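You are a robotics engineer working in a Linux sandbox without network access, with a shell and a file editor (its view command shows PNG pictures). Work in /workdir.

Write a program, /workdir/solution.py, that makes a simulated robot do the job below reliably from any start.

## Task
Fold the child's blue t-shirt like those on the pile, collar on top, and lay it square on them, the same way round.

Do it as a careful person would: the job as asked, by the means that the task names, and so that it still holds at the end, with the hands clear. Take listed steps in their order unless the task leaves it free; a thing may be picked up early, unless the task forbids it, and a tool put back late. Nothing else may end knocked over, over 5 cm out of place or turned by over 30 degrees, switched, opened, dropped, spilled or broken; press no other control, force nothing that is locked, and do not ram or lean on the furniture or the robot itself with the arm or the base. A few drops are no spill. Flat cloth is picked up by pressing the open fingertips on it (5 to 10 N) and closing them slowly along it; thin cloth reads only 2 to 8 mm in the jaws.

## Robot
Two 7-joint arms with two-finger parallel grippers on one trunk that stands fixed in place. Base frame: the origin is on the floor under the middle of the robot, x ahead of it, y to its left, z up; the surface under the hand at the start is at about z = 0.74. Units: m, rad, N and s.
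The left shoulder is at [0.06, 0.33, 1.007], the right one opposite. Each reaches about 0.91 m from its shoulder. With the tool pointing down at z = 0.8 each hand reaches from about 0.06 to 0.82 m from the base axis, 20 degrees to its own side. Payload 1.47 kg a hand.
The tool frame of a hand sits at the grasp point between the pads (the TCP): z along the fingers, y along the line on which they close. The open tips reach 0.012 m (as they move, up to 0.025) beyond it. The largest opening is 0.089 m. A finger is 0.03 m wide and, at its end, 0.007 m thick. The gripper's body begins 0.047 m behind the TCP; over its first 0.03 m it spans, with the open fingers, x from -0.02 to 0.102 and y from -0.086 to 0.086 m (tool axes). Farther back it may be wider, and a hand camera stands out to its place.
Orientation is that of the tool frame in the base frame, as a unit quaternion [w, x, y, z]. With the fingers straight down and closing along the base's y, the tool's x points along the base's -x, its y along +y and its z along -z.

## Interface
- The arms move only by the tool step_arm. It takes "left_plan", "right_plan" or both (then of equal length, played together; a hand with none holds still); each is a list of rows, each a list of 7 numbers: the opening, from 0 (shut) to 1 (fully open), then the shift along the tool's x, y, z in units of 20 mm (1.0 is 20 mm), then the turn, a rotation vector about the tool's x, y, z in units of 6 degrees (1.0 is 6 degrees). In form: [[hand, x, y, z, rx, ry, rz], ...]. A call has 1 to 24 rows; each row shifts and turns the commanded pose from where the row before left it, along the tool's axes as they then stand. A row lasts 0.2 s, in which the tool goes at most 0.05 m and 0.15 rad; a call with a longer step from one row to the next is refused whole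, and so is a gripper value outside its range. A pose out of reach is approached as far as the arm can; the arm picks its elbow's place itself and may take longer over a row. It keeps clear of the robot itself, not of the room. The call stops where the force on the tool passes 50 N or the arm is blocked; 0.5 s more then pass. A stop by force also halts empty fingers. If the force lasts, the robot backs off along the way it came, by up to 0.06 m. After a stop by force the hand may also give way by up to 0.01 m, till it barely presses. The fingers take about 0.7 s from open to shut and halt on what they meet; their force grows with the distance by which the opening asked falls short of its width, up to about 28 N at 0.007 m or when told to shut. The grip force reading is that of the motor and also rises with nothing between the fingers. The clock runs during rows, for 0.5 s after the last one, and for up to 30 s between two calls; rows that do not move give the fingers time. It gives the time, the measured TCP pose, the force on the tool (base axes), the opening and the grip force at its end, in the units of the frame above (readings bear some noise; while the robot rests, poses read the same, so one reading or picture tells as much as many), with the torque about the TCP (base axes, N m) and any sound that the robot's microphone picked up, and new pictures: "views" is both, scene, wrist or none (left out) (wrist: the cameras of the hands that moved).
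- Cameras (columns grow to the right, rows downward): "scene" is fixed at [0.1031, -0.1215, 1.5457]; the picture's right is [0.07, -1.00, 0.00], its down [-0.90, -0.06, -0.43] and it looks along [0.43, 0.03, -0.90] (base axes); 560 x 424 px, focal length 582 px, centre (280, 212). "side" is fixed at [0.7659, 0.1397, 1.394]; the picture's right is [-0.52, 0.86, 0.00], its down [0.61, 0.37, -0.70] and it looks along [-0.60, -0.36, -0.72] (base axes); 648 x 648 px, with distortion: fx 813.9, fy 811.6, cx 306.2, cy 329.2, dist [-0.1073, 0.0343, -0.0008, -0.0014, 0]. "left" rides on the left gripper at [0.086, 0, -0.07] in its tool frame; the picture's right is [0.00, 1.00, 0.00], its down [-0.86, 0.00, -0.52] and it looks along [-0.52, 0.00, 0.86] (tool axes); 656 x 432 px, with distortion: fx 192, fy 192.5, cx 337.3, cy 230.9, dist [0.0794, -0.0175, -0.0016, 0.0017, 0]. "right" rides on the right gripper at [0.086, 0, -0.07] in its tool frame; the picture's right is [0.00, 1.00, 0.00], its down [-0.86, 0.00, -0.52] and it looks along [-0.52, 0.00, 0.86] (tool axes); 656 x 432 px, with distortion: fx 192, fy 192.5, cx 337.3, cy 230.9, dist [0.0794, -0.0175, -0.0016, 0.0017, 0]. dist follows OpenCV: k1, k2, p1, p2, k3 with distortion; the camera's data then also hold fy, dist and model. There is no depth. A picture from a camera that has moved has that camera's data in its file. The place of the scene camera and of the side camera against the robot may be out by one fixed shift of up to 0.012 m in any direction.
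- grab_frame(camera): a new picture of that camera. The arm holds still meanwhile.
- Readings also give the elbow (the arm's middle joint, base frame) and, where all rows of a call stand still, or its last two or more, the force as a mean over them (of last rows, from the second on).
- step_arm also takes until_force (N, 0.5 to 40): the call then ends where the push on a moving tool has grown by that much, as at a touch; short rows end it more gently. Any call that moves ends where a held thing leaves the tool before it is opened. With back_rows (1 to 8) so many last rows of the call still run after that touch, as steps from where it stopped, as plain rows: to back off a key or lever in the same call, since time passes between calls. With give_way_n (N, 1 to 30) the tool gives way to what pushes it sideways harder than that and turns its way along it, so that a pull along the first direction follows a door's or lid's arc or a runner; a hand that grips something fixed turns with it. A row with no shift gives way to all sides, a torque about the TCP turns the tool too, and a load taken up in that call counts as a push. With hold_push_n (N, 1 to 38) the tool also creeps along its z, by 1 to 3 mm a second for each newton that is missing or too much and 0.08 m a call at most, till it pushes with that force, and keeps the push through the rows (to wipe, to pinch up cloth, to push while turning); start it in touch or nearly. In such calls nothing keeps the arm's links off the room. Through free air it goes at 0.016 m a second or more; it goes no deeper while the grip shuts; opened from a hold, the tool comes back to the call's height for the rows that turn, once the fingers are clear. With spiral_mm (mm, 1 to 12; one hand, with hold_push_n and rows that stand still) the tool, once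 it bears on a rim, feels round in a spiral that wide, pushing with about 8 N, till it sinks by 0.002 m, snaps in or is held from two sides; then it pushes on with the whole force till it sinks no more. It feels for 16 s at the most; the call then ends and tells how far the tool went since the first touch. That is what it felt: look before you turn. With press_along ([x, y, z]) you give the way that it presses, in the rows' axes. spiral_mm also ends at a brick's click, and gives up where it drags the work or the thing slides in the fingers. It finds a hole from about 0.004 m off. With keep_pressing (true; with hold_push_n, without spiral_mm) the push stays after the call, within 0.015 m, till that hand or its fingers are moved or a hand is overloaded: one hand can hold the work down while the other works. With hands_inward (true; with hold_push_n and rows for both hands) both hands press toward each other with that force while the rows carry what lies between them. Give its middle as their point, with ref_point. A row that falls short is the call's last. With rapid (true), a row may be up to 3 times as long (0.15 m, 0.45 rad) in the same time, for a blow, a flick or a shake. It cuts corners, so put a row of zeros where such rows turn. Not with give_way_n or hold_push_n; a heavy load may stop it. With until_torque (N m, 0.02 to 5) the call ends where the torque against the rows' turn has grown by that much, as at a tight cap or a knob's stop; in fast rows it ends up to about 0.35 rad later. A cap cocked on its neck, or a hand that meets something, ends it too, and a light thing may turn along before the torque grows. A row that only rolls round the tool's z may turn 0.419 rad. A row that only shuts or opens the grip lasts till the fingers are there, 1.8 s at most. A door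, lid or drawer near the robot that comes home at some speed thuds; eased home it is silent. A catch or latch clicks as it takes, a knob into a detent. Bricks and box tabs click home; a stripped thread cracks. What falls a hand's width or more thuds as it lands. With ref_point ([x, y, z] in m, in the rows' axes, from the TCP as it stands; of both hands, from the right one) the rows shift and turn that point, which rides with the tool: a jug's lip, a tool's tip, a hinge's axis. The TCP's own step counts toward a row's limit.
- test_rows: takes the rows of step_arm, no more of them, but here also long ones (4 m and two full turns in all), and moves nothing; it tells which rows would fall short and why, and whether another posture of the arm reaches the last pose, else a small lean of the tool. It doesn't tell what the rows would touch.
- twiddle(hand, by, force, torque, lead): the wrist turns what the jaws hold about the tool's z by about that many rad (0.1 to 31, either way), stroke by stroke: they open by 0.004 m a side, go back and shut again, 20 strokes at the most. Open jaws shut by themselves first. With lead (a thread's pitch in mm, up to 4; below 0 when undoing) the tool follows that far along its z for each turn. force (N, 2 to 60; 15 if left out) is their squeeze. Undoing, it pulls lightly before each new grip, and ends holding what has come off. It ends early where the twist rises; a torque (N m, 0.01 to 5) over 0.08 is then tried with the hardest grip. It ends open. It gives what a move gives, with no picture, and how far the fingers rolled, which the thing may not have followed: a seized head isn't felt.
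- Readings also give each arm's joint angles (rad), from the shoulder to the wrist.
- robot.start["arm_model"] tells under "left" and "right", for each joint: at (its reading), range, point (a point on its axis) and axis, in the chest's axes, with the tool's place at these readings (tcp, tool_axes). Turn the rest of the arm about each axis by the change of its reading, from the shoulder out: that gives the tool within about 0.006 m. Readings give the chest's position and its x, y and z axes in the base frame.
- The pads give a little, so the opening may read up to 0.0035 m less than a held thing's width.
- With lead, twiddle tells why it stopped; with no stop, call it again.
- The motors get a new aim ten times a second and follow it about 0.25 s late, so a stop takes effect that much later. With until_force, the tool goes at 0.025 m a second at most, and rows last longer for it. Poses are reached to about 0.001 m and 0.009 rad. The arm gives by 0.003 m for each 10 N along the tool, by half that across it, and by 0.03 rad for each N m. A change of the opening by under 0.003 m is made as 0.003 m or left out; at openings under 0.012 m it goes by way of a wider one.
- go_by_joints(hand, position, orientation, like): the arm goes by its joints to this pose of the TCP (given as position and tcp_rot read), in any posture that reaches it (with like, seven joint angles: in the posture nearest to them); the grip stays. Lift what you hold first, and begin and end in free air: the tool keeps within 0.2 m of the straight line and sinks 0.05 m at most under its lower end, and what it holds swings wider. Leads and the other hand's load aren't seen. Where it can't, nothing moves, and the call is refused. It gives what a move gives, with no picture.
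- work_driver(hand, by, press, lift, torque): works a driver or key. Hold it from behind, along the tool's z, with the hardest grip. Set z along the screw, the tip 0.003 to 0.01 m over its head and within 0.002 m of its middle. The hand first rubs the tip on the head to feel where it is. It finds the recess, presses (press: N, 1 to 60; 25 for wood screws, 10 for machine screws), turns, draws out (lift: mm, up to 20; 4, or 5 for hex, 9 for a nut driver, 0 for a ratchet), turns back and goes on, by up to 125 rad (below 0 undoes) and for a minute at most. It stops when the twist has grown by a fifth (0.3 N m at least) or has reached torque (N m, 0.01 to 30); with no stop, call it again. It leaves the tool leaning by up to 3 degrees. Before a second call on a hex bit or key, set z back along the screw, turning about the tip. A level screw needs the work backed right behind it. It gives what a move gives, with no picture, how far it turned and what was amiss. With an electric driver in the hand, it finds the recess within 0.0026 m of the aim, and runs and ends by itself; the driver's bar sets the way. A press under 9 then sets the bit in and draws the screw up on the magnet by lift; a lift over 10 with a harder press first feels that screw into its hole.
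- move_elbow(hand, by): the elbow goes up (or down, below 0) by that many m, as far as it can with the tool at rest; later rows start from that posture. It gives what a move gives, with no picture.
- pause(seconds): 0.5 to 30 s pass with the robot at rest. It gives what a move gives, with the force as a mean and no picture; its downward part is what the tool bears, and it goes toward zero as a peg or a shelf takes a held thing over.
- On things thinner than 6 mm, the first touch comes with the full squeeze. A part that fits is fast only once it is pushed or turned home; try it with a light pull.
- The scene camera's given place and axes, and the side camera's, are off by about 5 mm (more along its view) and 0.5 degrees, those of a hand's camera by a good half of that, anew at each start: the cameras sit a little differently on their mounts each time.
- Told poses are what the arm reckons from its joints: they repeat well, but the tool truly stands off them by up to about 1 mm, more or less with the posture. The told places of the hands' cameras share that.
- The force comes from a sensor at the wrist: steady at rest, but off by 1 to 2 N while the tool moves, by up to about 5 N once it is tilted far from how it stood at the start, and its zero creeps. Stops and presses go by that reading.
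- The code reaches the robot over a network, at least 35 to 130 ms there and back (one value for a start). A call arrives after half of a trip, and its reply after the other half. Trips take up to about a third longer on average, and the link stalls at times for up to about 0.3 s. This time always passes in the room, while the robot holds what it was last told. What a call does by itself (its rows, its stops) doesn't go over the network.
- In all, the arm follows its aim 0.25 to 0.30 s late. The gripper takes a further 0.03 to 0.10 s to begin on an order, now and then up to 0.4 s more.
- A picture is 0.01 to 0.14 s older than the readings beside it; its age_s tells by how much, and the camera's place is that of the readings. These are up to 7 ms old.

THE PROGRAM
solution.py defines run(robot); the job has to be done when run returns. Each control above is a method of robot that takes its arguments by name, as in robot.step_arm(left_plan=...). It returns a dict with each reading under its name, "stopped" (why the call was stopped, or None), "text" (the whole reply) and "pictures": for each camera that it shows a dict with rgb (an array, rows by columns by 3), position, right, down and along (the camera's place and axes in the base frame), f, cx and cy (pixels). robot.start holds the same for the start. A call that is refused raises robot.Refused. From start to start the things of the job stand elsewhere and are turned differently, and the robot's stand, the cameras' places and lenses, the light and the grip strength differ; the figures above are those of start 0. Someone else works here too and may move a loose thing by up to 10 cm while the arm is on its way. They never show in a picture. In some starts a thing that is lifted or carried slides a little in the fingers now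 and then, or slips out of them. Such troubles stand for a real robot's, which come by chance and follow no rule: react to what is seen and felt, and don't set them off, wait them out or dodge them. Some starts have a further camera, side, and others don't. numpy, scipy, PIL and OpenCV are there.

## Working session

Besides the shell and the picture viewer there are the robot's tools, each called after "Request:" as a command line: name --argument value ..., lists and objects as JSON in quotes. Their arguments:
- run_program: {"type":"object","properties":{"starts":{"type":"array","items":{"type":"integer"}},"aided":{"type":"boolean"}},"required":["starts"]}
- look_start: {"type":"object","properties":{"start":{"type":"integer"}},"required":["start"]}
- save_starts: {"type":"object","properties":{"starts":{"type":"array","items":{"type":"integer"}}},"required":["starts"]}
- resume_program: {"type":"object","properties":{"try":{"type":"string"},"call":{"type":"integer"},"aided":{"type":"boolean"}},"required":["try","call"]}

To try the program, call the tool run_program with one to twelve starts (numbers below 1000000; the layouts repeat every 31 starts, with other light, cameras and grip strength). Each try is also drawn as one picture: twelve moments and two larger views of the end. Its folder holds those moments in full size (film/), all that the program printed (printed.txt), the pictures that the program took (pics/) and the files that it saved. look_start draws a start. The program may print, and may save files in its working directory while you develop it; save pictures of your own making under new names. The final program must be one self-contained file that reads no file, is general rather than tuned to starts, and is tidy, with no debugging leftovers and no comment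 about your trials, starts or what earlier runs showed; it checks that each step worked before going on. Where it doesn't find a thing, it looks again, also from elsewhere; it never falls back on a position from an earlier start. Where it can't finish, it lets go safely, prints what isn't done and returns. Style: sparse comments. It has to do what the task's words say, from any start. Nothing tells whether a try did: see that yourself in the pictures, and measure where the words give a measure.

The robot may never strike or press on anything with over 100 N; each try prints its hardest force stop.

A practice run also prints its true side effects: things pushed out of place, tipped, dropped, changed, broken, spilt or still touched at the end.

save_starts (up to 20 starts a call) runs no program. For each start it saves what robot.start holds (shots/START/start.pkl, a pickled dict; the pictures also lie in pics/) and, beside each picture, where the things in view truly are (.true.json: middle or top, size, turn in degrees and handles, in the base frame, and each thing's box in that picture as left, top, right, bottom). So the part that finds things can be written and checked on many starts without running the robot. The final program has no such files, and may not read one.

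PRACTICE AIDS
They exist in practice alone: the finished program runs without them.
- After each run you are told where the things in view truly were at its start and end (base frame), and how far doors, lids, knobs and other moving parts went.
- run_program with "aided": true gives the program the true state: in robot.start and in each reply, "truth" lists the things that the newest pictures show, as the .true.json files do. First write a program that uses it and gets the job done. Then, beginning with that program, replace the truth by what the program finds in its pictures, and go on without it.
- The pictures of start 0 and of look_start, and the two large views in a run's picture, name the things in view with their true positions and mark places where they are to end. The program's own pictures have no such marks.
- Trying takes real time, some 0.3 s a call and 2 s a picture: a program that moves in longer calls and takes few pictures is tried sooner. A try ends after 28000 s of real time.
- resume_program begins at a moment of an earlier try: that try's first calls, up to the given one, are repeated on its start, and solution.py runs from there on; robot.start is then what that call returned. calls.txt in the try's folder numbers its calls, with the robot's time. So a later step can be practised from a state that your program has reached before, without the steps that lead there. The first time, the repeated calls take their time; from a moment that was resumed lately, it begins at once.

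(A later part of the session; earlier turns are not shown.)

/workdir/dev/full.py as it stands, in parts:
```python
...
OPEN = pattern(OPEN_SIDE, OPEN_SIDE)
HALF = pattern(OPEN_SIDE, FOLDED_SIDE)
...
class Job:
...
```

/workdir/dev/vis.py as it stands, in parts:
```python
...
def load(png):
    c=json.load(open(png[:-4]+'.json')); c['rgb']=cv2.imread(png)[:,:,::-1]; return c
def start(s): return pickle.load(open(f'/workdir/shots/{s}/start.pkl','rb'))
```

View /workdir/out/m.png

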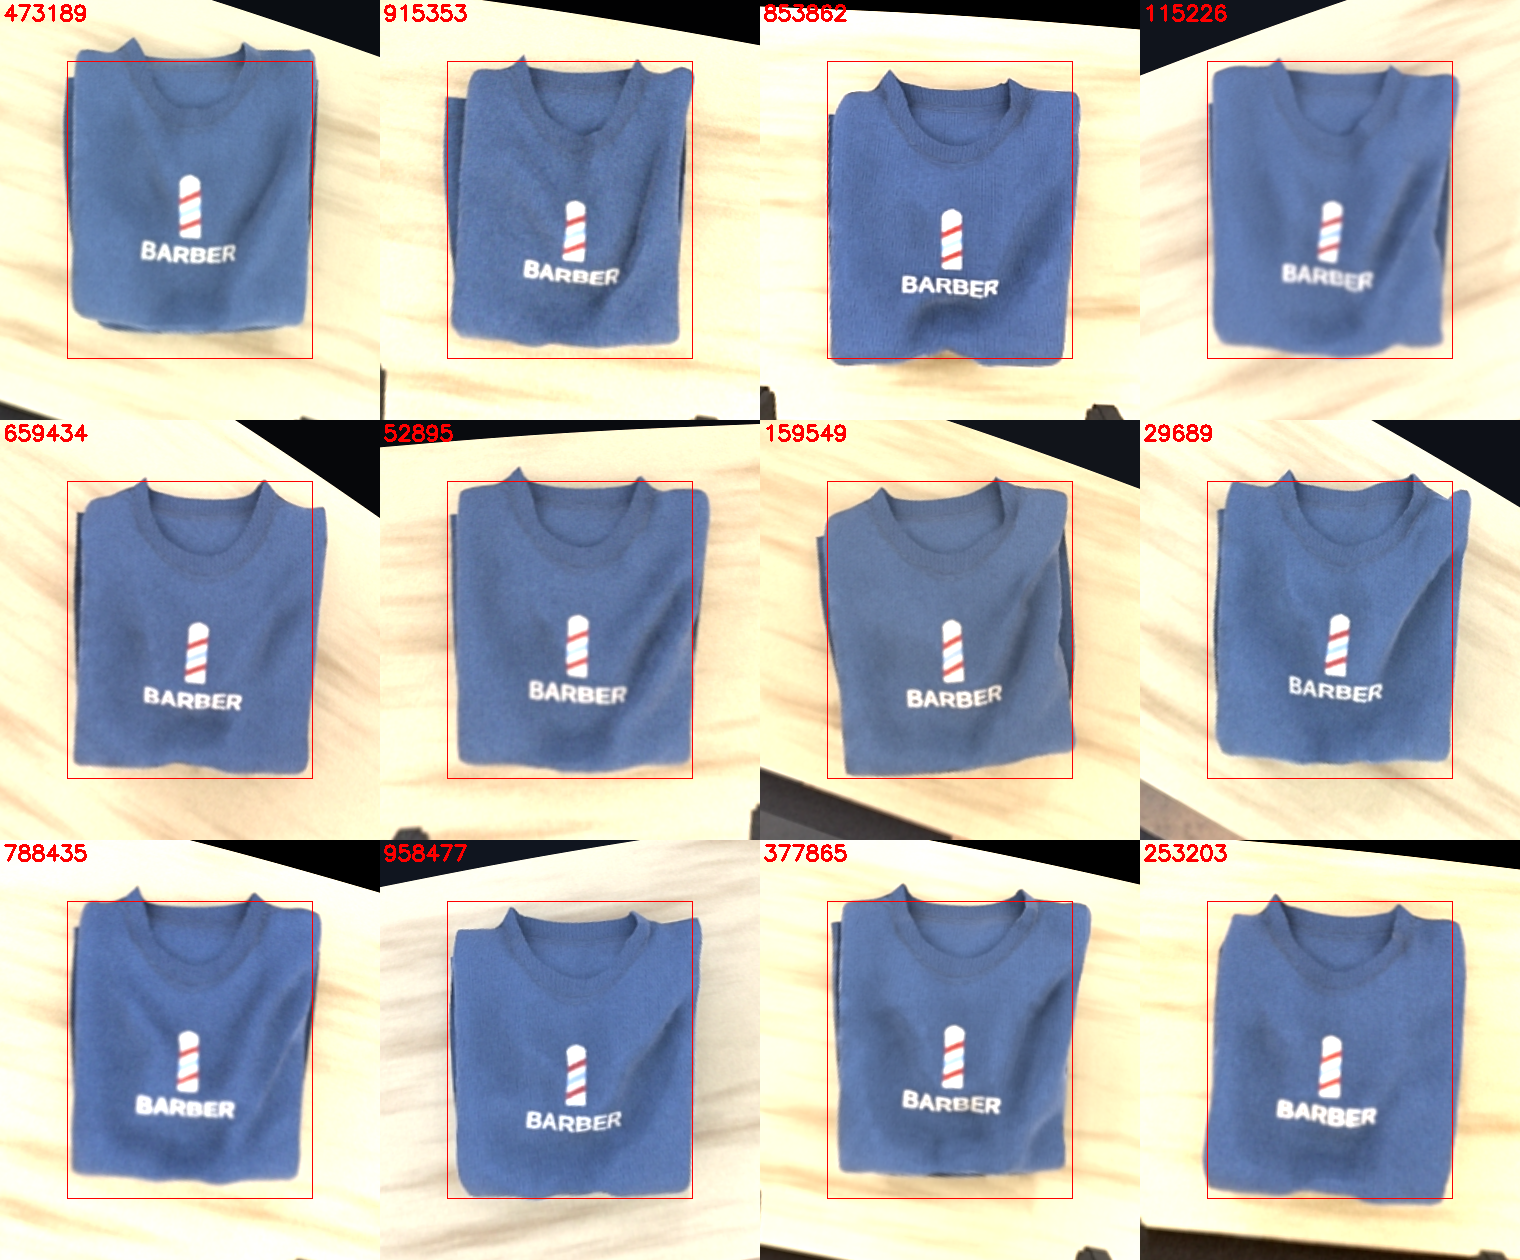

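Request:
run_program --starts '[476700,882404,250693,386976,552554,103805,583227,253487,13523,742960,220369,414839]'

```text
start 476700: the program ran to its end; ended at 183 s after 119 calls; force stops 0; side effects: none; picture: runs/079_start476700/film.png
truly, at the start (base frame, m): small blue t-shirt middle [0.531, 0.145, 0.742], its own corners (two of the hem, then the upper outer ends) [[0.275, 0.02, 0.742], [0.331, 0.349, 0.742], [0.687, 0.374, 0.743], [0.601, -0.123, 0.743]], the middle of its top edge [0.731, 0.111, 0.742], 100% lying open; folded blue t-shirt middle [0.523, -0.287, 0.771], turned -107.0 degrees; folded blue t-shirt middle [0.532, -0.286, 0.75], turned -109.0 degrees
truly, at the end (base frame, m): small blue t-shirt middle [0.518, -0.284, 0.793], its own corners (two of the hem, then the upper outer ends) [[0.611, -0.271, 0.79], [0.583, -0.336, 0.79], [0.572, -0.254, 0.794], [0.534, -0.339, 0.795]], the middle of its top edge [0.629, -0.321, 0.783], 28% lying open; folded blue t-shirt middle [0.523, -0.287, 0.771], turned -107.0 degrees; folded blue t-shirt middle [0.532, -0.286, 0.75], turned -109.0 degrees

start 882404: the program ran to its end; ended at 151 s after 97 calls; force stops 0; side effects: none; picture: runs/079_start882404/film.png
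truly, at the start (base frame, m): small blue t-shirt middle [0.458, 0.01, 0.742], its own corners (two of the hem, then the upper outer ends) [[0.227, -0.157, 0.742], [0.226, 0.176, 0.742], [0.572, 0.263, 0.743], [0.574, -0.242, 0.743]], the middle of its top edge [0.661, 0.011, 0.742], 100% lying open; folded blue t-shirt middle [0.444, -0.388, 0.771], turned -82.0 degrees; folded blue t-shirt middle [0.456, -0.378, 0.75], turned -85.0 degrees
truly, at the end (base frame, m): small blue t-shirt middle [0.44, -0.388, 0.794], its own corners (two of the hem, then the upper outer ends) [[0.522, -0.34, 0.795], [0.528, -0.412, 0.791], [0.479, -0.341, 0.796], [0.483, -0.428, 0.797]], the middle of its top edge [0.555, -0.371, 0.783], 27% lying open; folded blue t-shirt middle [0.444, -0.388, 0.771], turned -82.0 degrees; folded blue t-shirt middle [0.456, -0.378, 0.75], turned -85.0 degrees

start 250693: the program ran to its end; ended at 176 s after 108 calls; force stops 0; side effects: none; picture: runs/079_start250693/film.png
truly, at the start (base frame, m): small blue t-shirt middle [0.478, 0.157, 0.742], its own corners (two of the hem, then the upper outer ends) [[0.275, -0.043, 0.742], [0.223, 0.286, 0.742], [0.552, 0.424, 0.743], [0.631, -0.074, 0.743]], the middle of its top edge [0.678, 0.189, 0.742], 100% lying open; folded blue t-shirt middle [0.459, -0.285, 0.771], turned -104.0 degrees; folded blue t-shirt middle [0.468, -0.285, 0.75], turned -107.0 degrees
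truly, at the end (base frame, m): small blue t-shirt middle [0.453, -0.292, 0.793], its own corners (two of the hem, then the upper outer ends) [[0.542, -0.269, 0.791], [0.523, -0.352, 0.791], [0.513, -0.266, 0.795], [0.483, -0.347, 0.797]], the middle of its top edge [0.562, -0.328, 0.783], 28% lying open; folded blue t-shirt middle [0.459, -0.285, 0.771], turned -104.0 degrees; folded blue t-shirt middle [0.468, -0.285, 0.75], turned -107.0 degrees

start 386976: the program ran to its end; ended at 176 s after 109 calls; force stops 0; side effects: none; picture: runs/079_start386976/film.png
truly, at the start (base frame, m): small blue t-shirt middle [0.507, 0.058, 0.742], its own corners (two of the hem, then the upper outer ends) [[0.247, -0.06, 0.742], [0.312, 0.267, 0.742], [0.669, 0.283, 0.743], [0.57, -0.212, 0.743]], the middle of its top edge [0.706, 0.018, 0.742], 100% lying open; folded blue t-shirt middle [0.394, -0.376, 0.771], turned -79.0 degrees; folded blue t-shirt middle [0.404, -0.364, 0.75], turned -81.0 degrees
truly, at the end (base frame, m): small blue t-shirt middle [0.385, -0.371, 0.793], its own corners (two of the hem, then the upper outer ends) [[0.461, -0.312, 0.79], [0.478, -0.389, 0.79], [0.419, -0.314, 0.795], [0.429, -0.41, 0.795]], the middle of its top edge [0.494, -0.341, 0.783], 28% lying open; folded blue t-shirt middle [0.392, -0.376, 0.771], turned -79.0 degrees; folded blue t-shirt middle [0.404, -0.364, 0.75], turned -81.0 degrees; wash basket middle [0.62, 0.56, 0.782], turned -90.0 degrees

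start 552554: the program ran to its end; ended at 158 s after 98 calls; force stops 0; side effects: none; picture: runs/079_start552554/film.png
truly, at the start (base frame, m): small blue t-shirt middle [0.489, 0.054, 0.742], its own corners (two of the hem, then the upper outer ends) [[0.234, -0.074, 0.742], [0.286, 0.255, 0.742], [0.642, 0.286, 0.743], [0.563, -0.213, 0.743]], the middle of its top edge [0.689, 0.023, 0.742], 100% lying open; folded blue t-shirt middle [0.454, -0.426, 0.771], turned -115.0 degrees; folded blue t-shirt middle [0.463, -0.422, 0.75], turned -118.0 degrees
truly, at the end (base frame, m): small blue t-shirt middle [0.439, -0.422, 0.793], its own corners (two of the hem, then the upper outer ends) [[0.538, -0.43, 0.79], [0.501, -0.494, 0.791], [0.494, -0.404, 0.792], [0.437, -0.482, 0.795]], the middle of its top edge [0.537, -0.475, 0.785], 28% lying open; folded blue t-shirt middle [0.454, -0.426, 0.771], turned -115.0 degrees; folded blue t-shirt middle [0.463, -0.422, 0.75], turned -118.0 degrees

start 103805: the program ran to its end; ended at 172 s after 111 calls; force stops 0; side effects: none; picture: runs/079_start103805/film.png
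truly, at the start (base frame, m): small blue t-shirt middle [0.491, 0.096, 0.742], its own corners (two of the hem, then the upper outer ends) [[0.286, -0.102, 0.742], [0.238, 0.227, 0.742], [0.568, 0.362, 0.743], [0.641, -0.137, 0.743]], the middle of its top edge [0.692, 0.125, 0.742], 100% lying open; folded blue t-shirt middle [0.414, -0.394, 0.771], turned -89.0 degrees; folded blue t-shirt middle [0.424, -0.39, 0.75], turned -91.0 degrees
truly, at the end (base frame, m): small blue t-shirt middle [0.408, -0.397, 0.793], its own corners (two of the hem, then the upper outer ends) [[0.498, -0.355, 0.791], [0.492, -0.428, 0.791], [0.455, -0.35, 0.791], [0.437, -0.447, 0.798]], the middle of its top edge [0.521, -0.399, 0.783], 27% lying open; folded blue t-shirt middle [0.413, -0.394, 0.771], turned -89.0 degrees; folded blue t-shirt middle [0.424, -0.39, 0.75], turned -91.0 degrees

start 583227: the program ran to its end; ended at 183 s after 110 calls; force stops 0; side effects: none; picture: runs/079_start583227/film.png
truly, at the start (base frame, m): small blue t-shirt middle [0.476, 0.043, 0.742], its own corners (two of the hem, then the upper outer ends) [[0.269, -0.153, 0.742], [0.224, 0.177, 0.742], [0.556, 0.308, 0.743], [0.623, -0.192, 0.743]], the middle of its top edge [0.677, 0.07, 0.742], 100% lying open; folded blue t-shirt middle [0.405, -0.435, 0.771], turned -61.0 degrees; folded blue t-shirt middle [0.411, -0.431, 0.75], turned -64.0 degrees; wash basket middle [0.62, 0.56, 0.782], turned -90.0 degrees
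truly, at the end (base frame, m): small blue t-shirt middle [0.396, -0.445, 0.793], its own corners (two of the hem, then the upper outer ends) [[0.462, -0.366, 0.793], [0.49, -0.431, 0.792], [0.434, -0.405, 0.793], [0.445, -0.481, 0.795]], the middle of its top edge [0.493, -0.394, 0.783], 28% lying open; folded blue t-shirt middle [0.404, -0.436, 0.771], turned -61.0 degrees; folded blue t-shirt middle [0.411, -0.431, 0.75], turned -64.0 degrees; wash basket middle [0.62, 0.56, 0.782], turned -90.0 degrees

start 253487: the program ran to its end; ended at 173 s after 106 calls; force stops 0; side effects: none; picture: runs/079_start253487/film.png
truly, at the start (base frame, m): small blue t-shirt middle [0.481, -0.069, 0.742], its own corners (two of the hem, then the upper outer ends) [[0.235, -0.213, 0.742], [0.266, 0.119, 0.742], [0.619, 0.172, 0.743], [0.572, -0.331, 0.743]], the middle of its top edge [0.683, -0.088, 0.742], 100% lying open; folded blue t-shirt middle [0.36, -0.483, 0.771], turned -100.0 degrees; folded blue t-shirt middle [0.37, -0.486, 0.75], turned -103.0 degrees
truly, at the end (base frame, m): small blue t-shirt middle [0.36, -0.481, 0.793], its own corners (two of the hem, then the upper outer ends) [[0.457, -0.456, 0.791], [0.437, -0.535, 0.79], [0.415, -0.454, 0.794], [0.379, -0.534, 0.796]], the middle of its top edge [0.471, -0.493, 0.783], 28% lying open; folded blue t-shirt middle [0.36, -0.483, 0.771], turned -100.0 degrees; folded blue t-shirt middle [0.37, -0.486, 0.75], turned -103.0 degrees; wash basket middle [0.62, 0.46, 0.782], turned -90.0 degrees

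start 13523: the program ran to its end; ended at 158 s after 100 calls; force stops 0; side effects: none; picture: runs/079_start13523/film.png
truly, at the start (base frame, m): small blue t-shirt middle [0.478, 0.073, 0.742], its own corners (two of the hem, then the upper outer ends) [[0.223, -0.054, 0.742], [0.276, 0.274, 0.742], [0.632, 0.304, 0.743], [0.551, -0.194, 0.743]], the middle of its top edge [0.678, 0.041, 0.742], 100% lying open; folded blue t-shirt middle [0.376, -0.437, 0.771], turned -110.0 degrees; folded blue t-shirt middle [0.385, -0.434, 0.75], turned -113.0 degrees
truly, at the end (base frame, m): small blue t-shirt middle [0.363, -0.434, 0.792], its own corners (two of the hem, then the upper outer ends) [[0.465, -0.429, 0.791], [0.431, -0.497, 0.79], [0.417, -0.415, 0.789], [0.361, -0.496, 0.795]], the middle of its top edge [0.471, -0.47, 0.783], 28% lying open; folded blue t-shirt middle [0.376, -0.437, 0.771], turned -110.0 degrees; folded blue t-shirt middle [0.385, -0.434, 0.75], turned -113.0 degrees; wash basket middle [0.62, 0.56, 0.782], turned -90.0 degrees

start 742960: the program ran to its end; ended at 188 s after 123 calls; force stops 0; side effects: none; picture: runs/079_start742960/film.png
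truly, at the start (base frame, m): small blue t-shirt middle [0.495, 0.053, 0.742], its own corners (two of the hem, then the upper outer ends) [[0.289, -0.144, 0.742], [0.243, 0.186, 0.742], [0.574, 0.319, 0.743], [0.644, -0.181, 0.743]], the middle of its top edge [0.696, 0.081, 0.742], 100% lying open; folded blue t-shirt middle [0.412, -0.443, 0.771], turned -98.0 degrees; folded blue t-shirt middle [0.422, -0.447, 0.75], turned -101.0 degrees
truly, at the end (base frame, m): small blue t-shirt middle [0.403, -0.443, 0.793], its own corners (two of the hem, then the upper outer ends) [[0.498, -0.422, 0.791], [0.487, -0.486, 0.791], [0.452, -0.409, 0.795], [0.416, -0.493, 0.795]], the middle of its top edge [0.515, -0.458, 0.783], 27% lying open; folded blue t-shirt middle [0.412, -0.443, 0.771], turned -98.0 degrees; folded blue t-shirt middle [0.422, -0.447, 0.75], turned -101.0 degrees; wash basket middle [0.62, 0.56, 0.782], turned -90.0 degrees
Trouble: a pinch holds too little cloth

start 220369: the program ran to its end; ended at 182 s after 111 calls; force stops 0; side effects: none; picture: runs/079_start220369/film.png
truly, at the start (base frame, m): small blue t-shirt middle [0.488, 0.096, 0.742], its own corners (two of the hem, then the upper outer ends) [[0.228, -0.022, 0.742], [0.294, 0.304, 0.742], [0.65, 0.321, 0.743], [0.551, -0.174, 0.743]], the middle of its top edge [0.687, 0.056, 0.742], 100% lying open; folded blue t-shirt middle [0.394, -0.364, 0.771], turned -71.0 degrees; folded blue t-shirt middle [0.403, -0.354, 0.75], turned -74.0 degrees
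truly, at the end (base frame, m): small blue t-shirt middle [0.385, -0.36, 0.793], its own corners (two of the hem, then the upper outer ends) [[0.453, -0.284, 0.791], [0.484, -0.358, 0.791], [0.402, -0.299, 0.791], [0.434, -0.393, 0.796]], the middle of its top edge [0.492, -0.321, 0.783], 28% lying open; folded blue t-shirt middle [0.392, -0.365, 0.771], turned -71.0 degrees; folded blue t-shirt middle [0.403, -0.354, 0.75], turned -74.0 degrees

start 414839: the program ran to its end; ended at 166 s after 100 calls; force stops 0; side effects: none; picture: runs/079_start414839/film.png
truly, at the start (base frame, m): small blue t-shirt middle [0.459, 0.065, 0.742], its own corners (two of the hem, then the upper outer ends) [[0.229, -0.104, 0.742], [0.226, 0.229, 0.742], [0.571, 0.319, 0.743], [0.576, -0.186, 0.743]], the middle of its top edge [0.662, 0.067, 0.742], 100% lying open; folded blue t-shirt middle [0.399, -0.439, 0.771], turned -79.0 degrees; folded blue t-shirt middle [0.41, -0.427, 0.75], turned -82.0 degrees; wash basket middle [0.62, 0.56, 0.782], turned -90.0 degrees
truly, at the end (base frame, m): small blue t-shirt middle [0.387, -0.439, 0.793], its own corners (two of the hem, then the upper outer ends) [[0.462, -0.373, 0.79], [0.48, -0.457, 0.79], [0.418, -0.387, 0.794], [0.424, -0.477, 0.794]], the middle of its top edge [0.499, -0.413, 0.783], 29% lying open; folded blue t-shirt middle [0.399, -0.439, 0.771], turned -79.0 degrees; folded blue t-shirt middle [0.41, -0.427, 0.75], turned -82.0 degrees; wash basket middle [0.62, 0.56, 0.782], turned -90.0 degrees
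```

```bash
cd /workdir/dev; python fin.py 079; cat ../runs/079_start742960/calls.txt | cut -c1-150 | sed -n 20,123p
```

```text
882404 layout 20 outline mm: fold -110 collar 120 left 97 right -95; size 230 x 192; fill 0.89 | 
414839 layout 28 outline mm: fold -119 collar 111 left 104 right -92; size 230 x 196; fill 0.90 | 
13523 layout 7 outline mm: fold -117 collar 105 left 95 right -96; size 222 x 192; fill 0.88 | 
220369 layout 21 outline mm: fold -111 collar 119 left 108 right -85; size 230 x 193; fill 0.88 | 
250693 layout 27 outline mm: fold -113 collar 115 left 82 right -115; size 228 x 198; fill 0.89 | 
552554 layout 10 outline mm: fold -121 collar 102 left 92 right -100; size 223 x 192; fill 0.89 | 
476700 layout 13 outline mm: fold -106 collar 121 left 97 right -95; size 227 x 192; fill 0.90 | 
253487 layout 0 outline mm: fold -105 collar 121 left 98 right -92; size 225 x 191; fill 0.89 | 
386976 layout 3 outline mm: fold -111 collar 115 left 103 right -88; size 226 x 191; fill 0.90 | 
103805 layout 17 outline mm: fold -107 collar 110 left 88 right -101; size 217 x 188; fill 0.88 | 
742960 layout 14 outline mm: fold -106 collar 119 left 93 right -99; size 225 x 192; fill 0.89 | Trouble: a pinch holds too little cloth
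583227 layout 24 outline mm: fold -115 collar 106 left 92 right -100; size 221 x 192; fill 0.89 | 
20 26.7 s step_arm
21 26.7 s grab_frame
22 26.9 s grab_frame
23 29.4 s step_arm
24 31.9 s step_arm
25 34.1 s step_arm
26 38.1 s step_arm
27 38.1 s grab_frame
28 38.2 s grab_frame
29 39.7 s go_by_joints
30 43.3 s step_arm
31 43.3 s grab_frame
32 43.5 s grab_frame
33 44.6 s step_arm
34 46.0 s step_arm
35 47.4 s step_arm
36 47.5 s grab_frame
37 47.6 s grab_frame
38 50.2 s step_arm
39 51.2 s step_arm
40 53.9 s step_arm
41 55.9 s step_arm
42 57.3 s step_arm
43 60.2 s step_arm
44 60.3 s grab_frame
45 60.3 s grab_frame
46 61.9 s go_by_joints
47 65.3 s step_arm
48 65.3 s grab_frame
49 65.5 s grab_frame
50 66.6 s step_arm
51 68.0 s step_arm
52 69.4 s step_arm
53 69.5 s grab_frame
54 69.6 s grab_frame
55 72.2 s step_arm
56 73.3 s step_arm
57 75.9 s step_arm
58 78.5 s step_arm
59 80.5 s step_arm
60 83.9 s step_arm
61 84.0 s grab_frame
62 84.0 s grab_frame
63 85.3 s go_by_joints
64 89.3 s step_arm
65 89.3 s grab_frame
66 89.4 s grab_frame
67 91.4 s step_arm
68 93.0 s step_arm
69 94.4 s step_arm
70 95.6 s step_arm
71 96.8 s step_arm
72 100.3 s step_arm
73 100.4 s grab_frame
74 100.5 s grab_frame
75 104.1 s step_arm
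76 106.7 s step_arm
77 106.7 s grab_frame
78 106.9 s grab_frame
79 108.2 s step_arm
80 109.6 s step_arm
81 109.6 s grab_frame
82 109.8 s grab_frame
83 112.3 s step_arm
84 114.3 s step_arm
85 117.7 s step_arm
86 117.8 s grab_frame
87 117.8 s grab_frame
88 121.0 s step_arm
89 123.0 s step_arm
90 124.4 s step_arm
91 128.8 s step_arm
92 132.4 s step_arm
93 132.4 s grab_frame
94 136.4 s step_arm
95 136.4 s grab_frame
96 142.8 s step_arm
97 144.2 s step_arm
98 144.2 s grab_frame
99 145.9 s step_arm
100 147.3 s step_arm
101 148.8 s step_arm
102 154.3 s step_arm
103 158.7 s step_arm
104 160.3 s step_arm
105 162.9 s step_arm
106 162.9 s grab_frame
107 165.3 s step_arm
108 165.3 s grab_frame
109 169.2 s step_arm
110 169.3 s grab_frame
111 169.5 s grab_frame
112 170.8 s step_arm
113 172.2 s step_arm
114 172.2 s grab_frame
115 174.8 s step_arm
116 177.4 s step_arm
117 177.4 s grab_frame
118 180.3 s step_arm
119 182.2 s step_arm
120 186.2 s step_arm
121 187.2 s step_arm
122 188.4 s step_arm
123 188.4 s grab_frame
```

View /workdir/out/m.png

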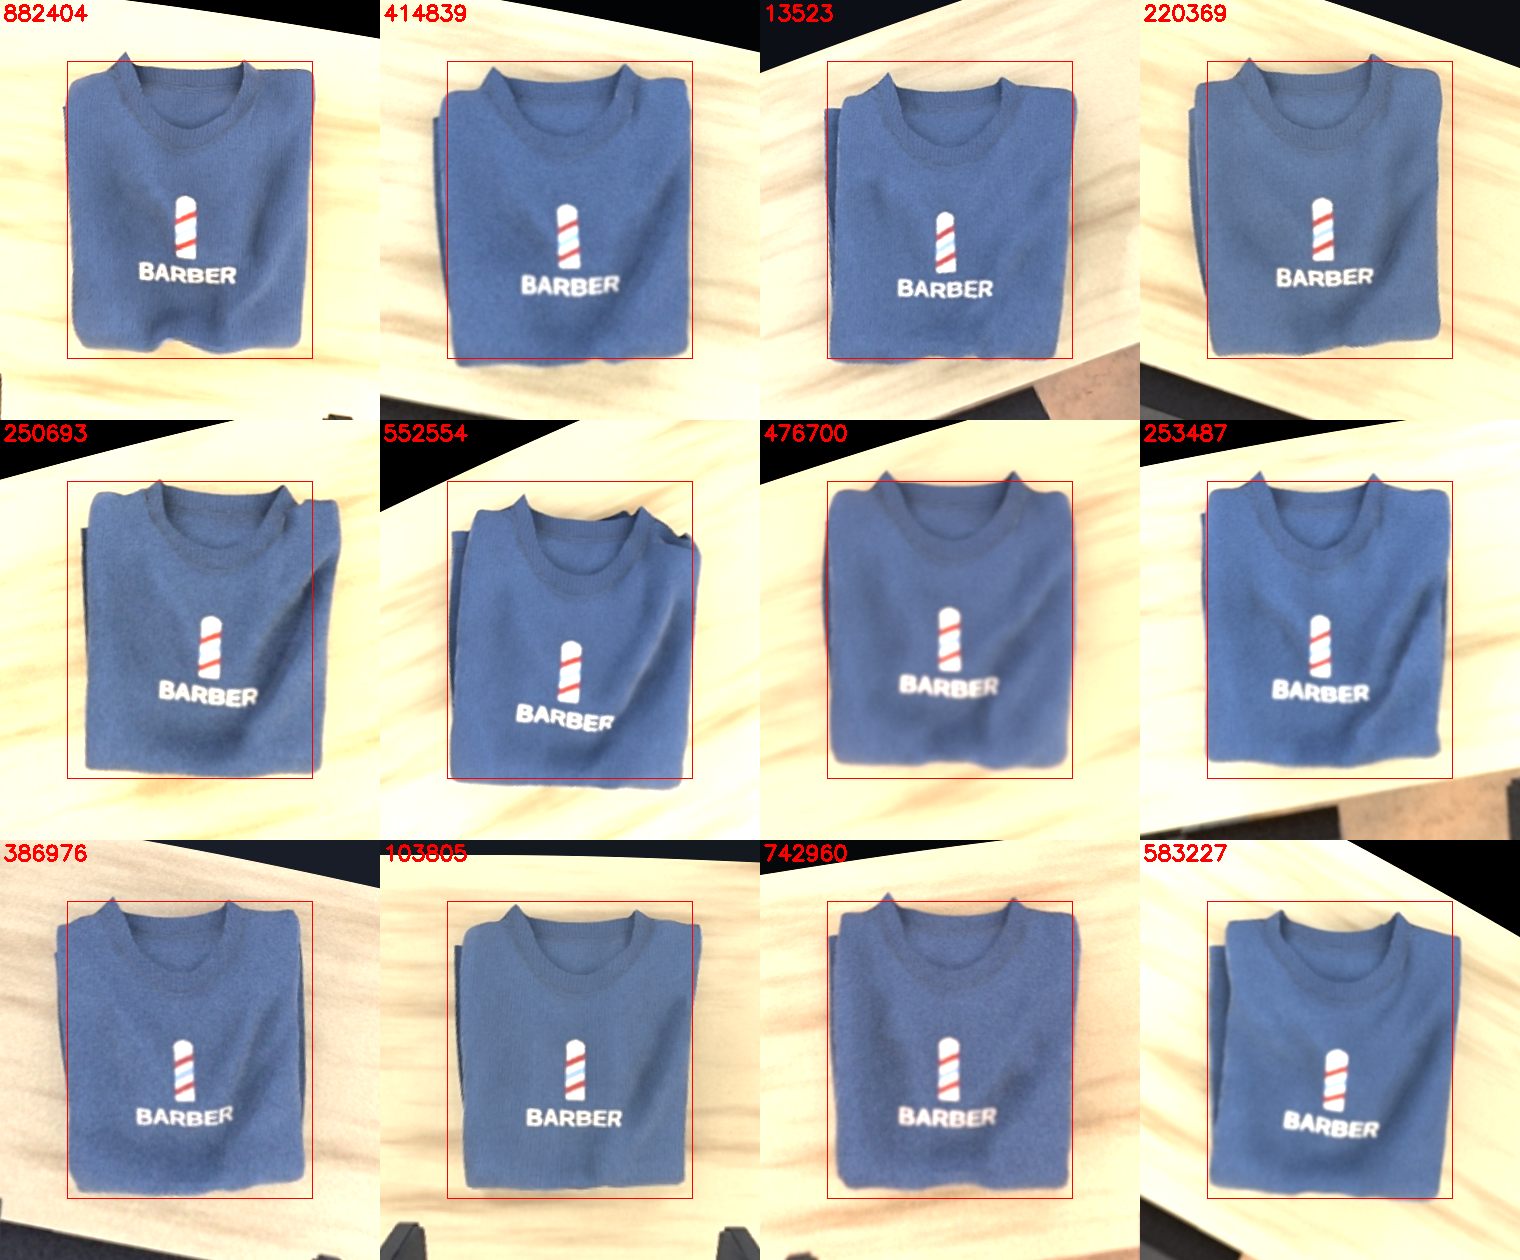

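View /workdir/runs/079_start742960/film.png

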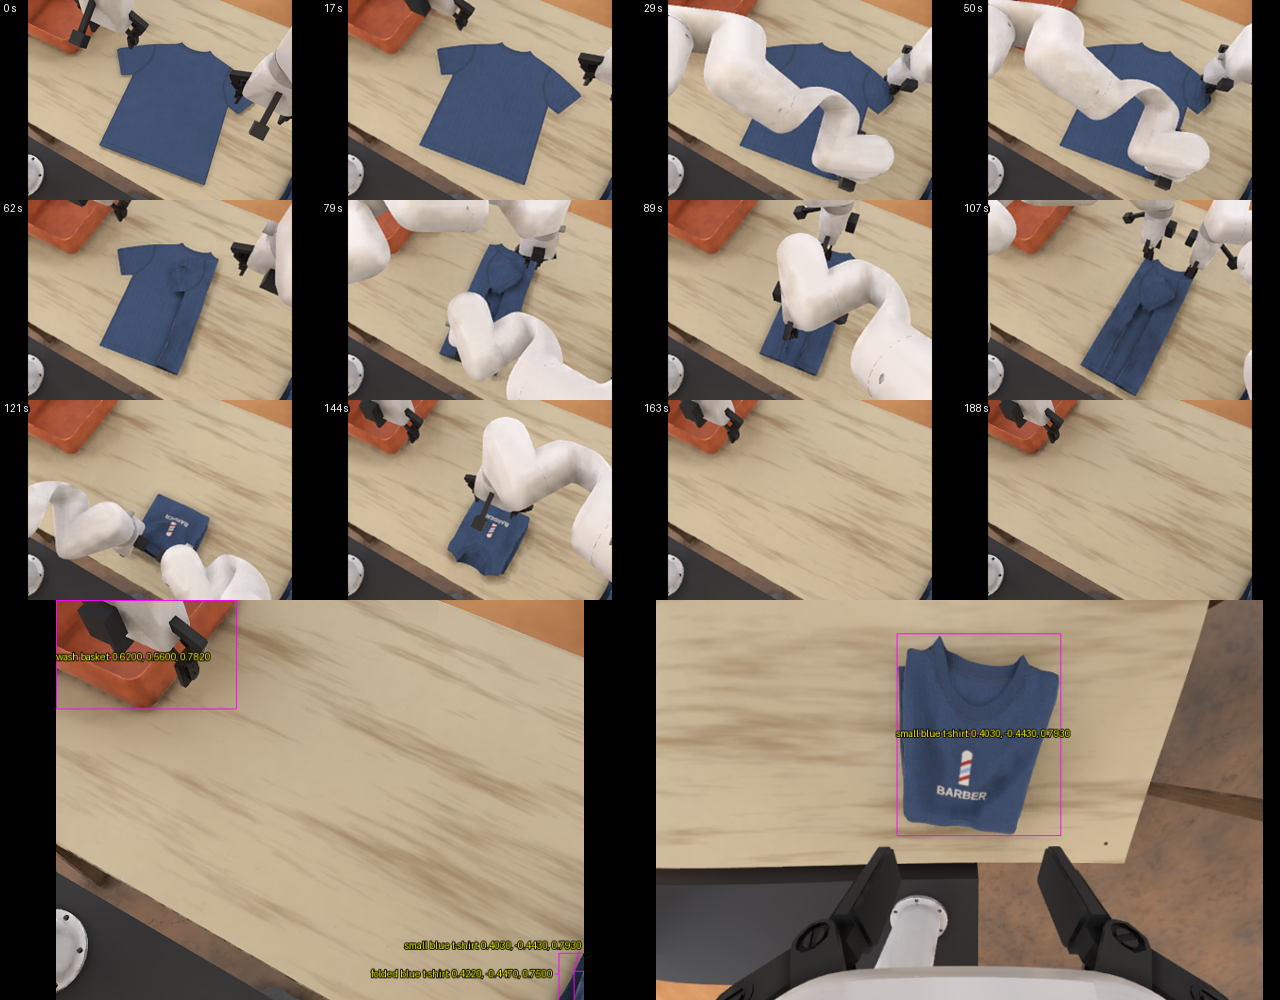

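```bash
cd /workdir; cat mk.sh; ls dev; cat dev/overlay.py 2>/dev/null | head -80; python -c "
import json; L=json.load(open('dev/layouts.json'))
for k,v in L.items(): print(k,v)" | cut -c1-220
```

```text
cd /workdir; cat dev/core.py dev/job.py > dev/full.py; cat dev/full.py dev/overlay.py $1 > solution.py
core.py
core_v1.py
core_v2.py
core_v3.py
core_v4.py
core_v5.py
core_v6.py
crop.py
e1.py
e10.py
e11.py
e12.py
e13.py
e14.py
e15.py
e16.py
e17.py
e18.py
e19.py
e2.py
e20.py
e21.py
e22.py
e3.py
e4.py
e5.py
e6.py
e7.py
e8.py
e9.py
ends.py
fin.py
final_v1.py
fits.py
full.py
g3.py
grid.py
hem.py
job.py
job_v1.py
job_v2.py
job_v3.py
job_v4.py
job_v5.py
job_v6.py
layouts.json
lib0.py
lib1.py
load.py
meas.py
mock.py
mont.py
overlay.py
overview.py
p1.py
p2.py
p3.py
reach.py
res.sh
rr.py
rv.py
seq.py
sheet.py
side.py
sl.sh
st.sh
stats.py
sum.sh
t.py
t1.py
t2.py
t3.py
t4.py
t_survey.py
vis.py


# ======== development overlay ========
import pickle as _pk, traceback as _tb
_LOG = open('log.txt', 'w', buffering=1)
_S = {'n': 0, 'truth': [], 'k': 0, 'job': None}


def _log(*a):
    print('%6.1f' % _S['job'].arms.reading['t'] if _S['job'] else '', *a, file=_LOG)


def _f(sh):
    return '(%.3f %.3f) %.1f size %.3f %.3f h %.3f' % (*sh.origin, sh.angle / DEG, *sh.size, sh.height)


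def _truth():
    for t in _S['truth']:
        if 'neck' in t:
            _log('     T', 'own', [c[:2] for c in t['own_corners']], 'cor', [c[:2] for c in t['corners']], 'top', t['top_z'], 'neck', t['neck'])
        elif 'folded' in t['name'] and t['centre'][2] > 0.76 and _S.get('P') != t['centre']:
            _S['P'] = t['centre']
            _log('     P', t['centre'], t['yaw'] + 90)


def _picture(self, hand):
    r = self.robot.grab_frame(camera=hand)
    _S['truth'] = r.get('truth', [])
    _S['n'] += 1
    pic = dict(r['pictures'][hand], hidden=list(self.spheres()), n=_S['n'])
    _pk.dump({k: v for k, v in pic.items() if k != 'rgb'}, open('h%03d.pkl' % _S['n'], 'wb'))
    _S['last'] = pic
    return pic


Arms.picture = _picture
_view_init, _matches = View.__init__, View.matches


def _vi(self, pictures, height, *a):
    _view_init(self, pictures, height, *a)
    self.pictures, self.h = pictures, height
    _S['view'] = self


def _m(self, shape, near=None):
    ok = _matches(self, shape, near)
    _S['k'] += 1
    mis = [round(float(self.misfit(shape, m, near)), 3) for m in (0, 0.005, 0.01)]
    if not ok and mis[2] > 0.3 and near is None and shape.size[0] > 0.3:
        return ok
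    _log('   fit', _S['k'], 'pics', [p['n'] for p in self.pictures], _f(shape), 'mis', mis, '' if ok else 'NO MATCH')
    tot = W = 0
    for p in self.pictures:
        rgb, w = top_view(p, self.h)
        tot, W = tot + rgb * w[..., None], W + w
    im = np.uint8(255 * np.clip(tot / np.maximum(W, 1e-9)[..., None] / 255, 0, 1) ** 0.8)[..., ::-1].copy()
    half = 0.3 if shape.size[0] > 0.3 and near is None else 0.15
    k = 0.3 / half
    im = cv2.resize(im, None, fx=k, fy=k, interpolation=cv2.INTER_CUBIC)
    px = lambda p: np.int32(np.round(((np.asarray(p) - ORIGIN) / CELL + 0.5) * k - 0.5))[..., ::-1]
    cv2.polylines(im, [px(shape.place(shape.outline))], True, (0, 0, 255), 1)
    c = px(shape.middle if near is None else near)
    im = cv2.getRectSubPix(im, (300, 300), (float(c[0]) + .5, float(c[1]) + .5))[::-1, ::-1].copy()
    cv2.putText(im, str(_S['k']), (3, 14), 0, 0.5, (0, 255, 0) if ok else (0, 0, 255), 2)
    cv2.imwrite('fit%03d.png' % _S['k'], im)
    return ok


View.__init__, View.matches = _vi, _m


def _wrap(cls, name, after=None):
    f = getattr(cls, name)

    def g(self, *a, **k):
        if cls is Job:
            _S['job'] = self
            if not after: _log('>', name, *[x for x in a if isinstance(x, str)])
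        try:
0 {'hem': [0.2505, -0.0465], 'a': -0.09336934284650059, 'pc': [0.36, -0.483], 'pa': -0.17453292519943295}
1 {'hem': [0.23349999999999999, 0.023000000000000007], 'a': 0.03220980007534951, 'pc': [0.468, -0.451], 'pa': 0.5759586531581288}
2 {'hem': [0.247, 0.010499999999999995], 'a': 0.10493718695283843, 'pc': [0.496, -0.427], 'pa': 0.5934119456780721}
3 {'hem': [0.27949999999999997, 0.10350000000000001], 'a': -0.1978464164469244, 'pc': [0.394, -0.376], 'pa': 0.19198621771937624}
4 {'hem': [0.2345, -0.02500000000000001], 'a': -0.016109078213860272, 'pc': [0.432, -0.464], 'pa': 0.06981317007977318}
5 {'hem': [0.2205, 0.0040000000000000036], 'a': 0.03220980007534952, 'pc': [0.434, -0.423], 'pa': 0.3141592653589793}
6 {'hem': [0.27049999999999996, 0.0745], 'a': -0.09566088739237734, 'pc': [0.417, -0.432], 'pa': 0.19198621771937624}
7 {'hem': [0.2495, 0.11000000000000001], 'a': -0.15965630840068515, 'pc': [0.376, -0.437], 'pa': -0.3490658503988659}
8 {'hem': [0.2585, -0.0010000000000000009], 'a': 0.04140325304533655, 'pc': [0.37, -0.38], 'pa': 0.05235987755982989}
9 {'hem': [0.257, 0.0675], 'a': 0.11892570084465852, 'pc': [0.457, -0.383], 'pa': -0.06981317007977318}
10 {'hem': [0.26, 0.0905], 'a': -0.15606318067930283, 'pc': [0.454, -0.426], 'pa': -0.4363323129985824}
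11 {'hem': [0.2525, 0.003500000000000003], 'a': 0.153964309665899, 'pc': [0.387, -0.364], 'pa': 0.17453292519943295}
12 {'hem': [0.2435, 0.0585], 'a': -0.00575367643869271, 'pc': [0.458, -0.428], 'pa': 0.2617993877991494}
13 {'hem': [0.30300000000000005, 0.1845], 'a': -0.1700700838297139, 'pc': [0.523, -0.287], 'pa': -0.29670597283903605}
14 {'hem': [0.266, 0.021000000000000005], 'a': 0.1386397371341581, 'pc': [0.412, -0.443], 'pa': -0.13962634015954636}
15 {'hem': [0.272, 0.067], 'a': 0.07606542724036358, 'pc': [0.454, -0.351], 'pa': -0.17453292519943295}
16 {'hem': [0.2505, 0.0955], 'a': -0.0979514246427774, 'pc': [0.449, -0.4], 'pa': 0.15707963267948966}
17 {'hem': [0.262, 0.0625], 'a': 0.14433805870627672, 'pc': [0.414, -0.394], 'pa': 0.017453292519943295}
18 {'hem': [0.2565, 0.0025000000000000022], 'a': 0.19107510225410476, 'pc': [0.341, -0.431], 'pa': 0.05235987755982989}
19 {'hem': [0.27949999999999997, 0.0985], 'a': -0.18428600349223653, 'pc': [0.42, -0.441], 'pa': -0.17453292519943295}
20 {'hem': [0.2265, 0.009499999999999995], 'a': 0.0034522302440700603, 'pc': [0.444, -0.388], 'pa': 0.13962634015954636}
21 {'hem': [0.2605, 0.1415], 'a': -0.19784641644692436, 'pc': [0.394, -0.364], 'pa': 0.33161255787892263}
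22 {'hem': [0.281, 0.0655], 'a': 0.10951378373549493, 'pc': [0.463, -0.385], 'pa': 0.5235987755982988}
23 {'hem': [0.2825, 0.028499999999999998], 'a': -0.005753676438692703, 'pc': [0.382, -0.387], 'pa': 0.33161255787892263}
24 {'hem': [0.2465, 0.011999999999999997], 'a': 0.13392066508383849, 'pc': [0.405, -0.435], 'pa': 0.5061454830783556}
25 {'hem': [0.3005, -0.0945], 'a': 0.017259505774133196, 'pc': [0.385, -0.538], 'pa': -0.12217304763960307}
26 {'hem': [0.307, 0.1175], 'a': 0.10264722083924542, 'pc': [0.381, -0.264], 'pa': 0.08726646259971647}
27 {'hem': [0.249, 0.1215], 'a': 0.15606318067930278, 'pc': [0.459, -0.285], 'pa': -0.24434609527920614}
28 {'hem': [0.2275, 0.0625], 'a': 0.010356361605318977, 'pc': [0.399, -0.439], 'pa': 0.19198621771937624}
29 {'hem': [0.313, 0.058], 'a': 0.07147158754764403, 'pc': [0.455, -0.367], 'pa': 0.05235987755982989}
30 {'hem': [0.2665, -0.007500000000000007], 'a': 0.2452577588494529, 'pc': [0.442, -0.443], 'pa': -0.3490658503988659}
```

```bash
cd /workdir; cat > dev/mkmoved.py <<'EOF'
import json, sys
LAY = json.load(open('/workdir/dev/layouts.json'))
CASES = eval(sys.argv[1])
src = open('/workdir/dev/full.py').read() + f'''

# ======== development overlay: stale estimates, as after a thing was moved ========
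_LAY = { {int(k): v['pc'] + v['hem'] for k, v in LAY.items()} }
_CASES = {CASES!r}
_count = {{}}
_case = [None]


def _stale(what, shape):
    _count[what] = _count.get(what, 0) + 1
    case = _case[0]
    if case and case[0] == what and case[1] == _count[what]:
        print('STALE', case)
        shape.origin = shape.origin + np.array(case[2])


_fp, _fs, _ff, _run = Job.find_pile, Job.find_shirt, Job.find_folded, run


def _find_pile(self):
    r = _fp(self)
    _stale('pile', self.pile)
    return r


def _find_shirt(self, *o):
    r = _fs(self, *o)
    _stale('open' if r is OPEN else 'half' if r is HALF else 'strip', self.shirt)
    return r


def _find_folded(self, shape, free):
    r = _ff(self, shape, free)
    _stale('pile2' if free == 3 else 'packet', r)
    return r


Job.find_pile, Job.find_shirt, Job.find_folded = _find_pile, _find_shirt, _find_folded


def run(robot):
    t = robot.start['truth']
    hem = [np.mean([c[:2] for c in x['own_corners'][:2]], 0) for x in t if 'own_corners' in x][0]
    k = min(_LAY, key=lambda k: np.linalg.norm(hem - _LAY[k][2:]))
    _case[0] = _CASES.get(k)
    print('layout', k, _case[0])
    _run(robot)
'''
open('/workdir/solution.py', 'w').write(src)
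EOF
python dev/mkmoved.py "{0:('open',1,(0,0.08)),1:('open',1,(-0.035,0)),2:('open',1,(0.07,-0.07)),3:('half',1,(0,-0.06)),4:('strip',1,(0,0.07)),5:('strip',1,(-0.04,0)),6:('pile',1,(0.07,0.07)),7:('pile',1,(-0.1,0)),8:('pile2',1,(0,0.07)),9:('pile2',2,(0.0,-0.04)),10:('packet',1,(0.05,0.05)),11:('packet',2,(0,0.015))}"; python -m py_compile solution.py && python - <<'EOF'
import pickle,glob,json
f=sorted(glob.glob('/workdir/shots/*/pics/*scene.true.json'))[0]
print([list(x.keys()) for x in json.load(open(f))] if isinstance(json.load(open(f)),list) else json.load(open(f)).keys())
EOF
```

```text
dict_keys(['time_s', 'things'])
```

```bash
cd /workdir; python - <<'EOF'
import pickle,glob,json
import numpy as np
L=json.load(open('dev/layouts.json'))
for n in range(12):
    out=[]
    for f in sorted(glob.glob(f'/workdir/shots/{n}/pics/*.true.json')):
        for x in json.load(open(f))['things']:
            if 'own_corners' in x: out.append(np.round(np.mean([c[:2] for c in x['own_corners'][:2]],0),4).tolist())
    print(n,out[:1],L[str(n)]['hem'])
EOF
grep -n "truth" dev/overlay.py
```

```text
0 [[0.2505, -0.0465]] [0.2505, -0.0465]
1 [[0.2335, 0.023]] [0.23349999999999999, 0.023000000000000007]
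2 [[0.247, 0.0105]] [0.247, 0.010499999999999995]
3 [[0.2795, 0.1035]] [0.27949999999999997, 0.10350000000000001]
4 [[0.2345, -0.025]] [0.2345, -0.02500000000000001]
5 [[0.2205, 0.004]] [0.2205, 0.0040000000000000036]
6 [[0.2705, 0.0745]] [0.27049999999999996, 0.0745]
7 [[0.2495, 0.11]] [0.2495, 0.11000000000000001]
8 [[0.2585, -0.001]] [0.2585, -0.0010000000000000009]
9 [[0.257, 0.0675]] [0.257, 0.0675]
10 [[0.26, 0.0905]] [0.26, 0.0905]
11 [[0.2525, 0.0035]] [0.2525, 0.003500000000000003]
6:_S = {'n': 0, 'truth': [], 'k': 0, 'job': None}
17:def _truth():
18:    for t in _S['truth']:
28:    _S['truth'] = r.get('truth', [])
94:_wrap(Job, 'find_shirt', lambda s, o, *a: (_log('  shirt', _f(s.shirt)), _truth()))
95:_wrap(Job, 'find_folded', lambda s, o, sh, *a: (_log('  pile' if sh is s.pile else '  packet', _f(o)), _truth()))
96:_wrap(Job, 'find_pile', lambda s, *a: (_log('  pile', _f(s.pile)), _truth()))
126:    _truth()
153:    _truth()
154:    n = [t['neck'] for t in _S['truth'] if 'neck' in t]
169:    _truth()
```

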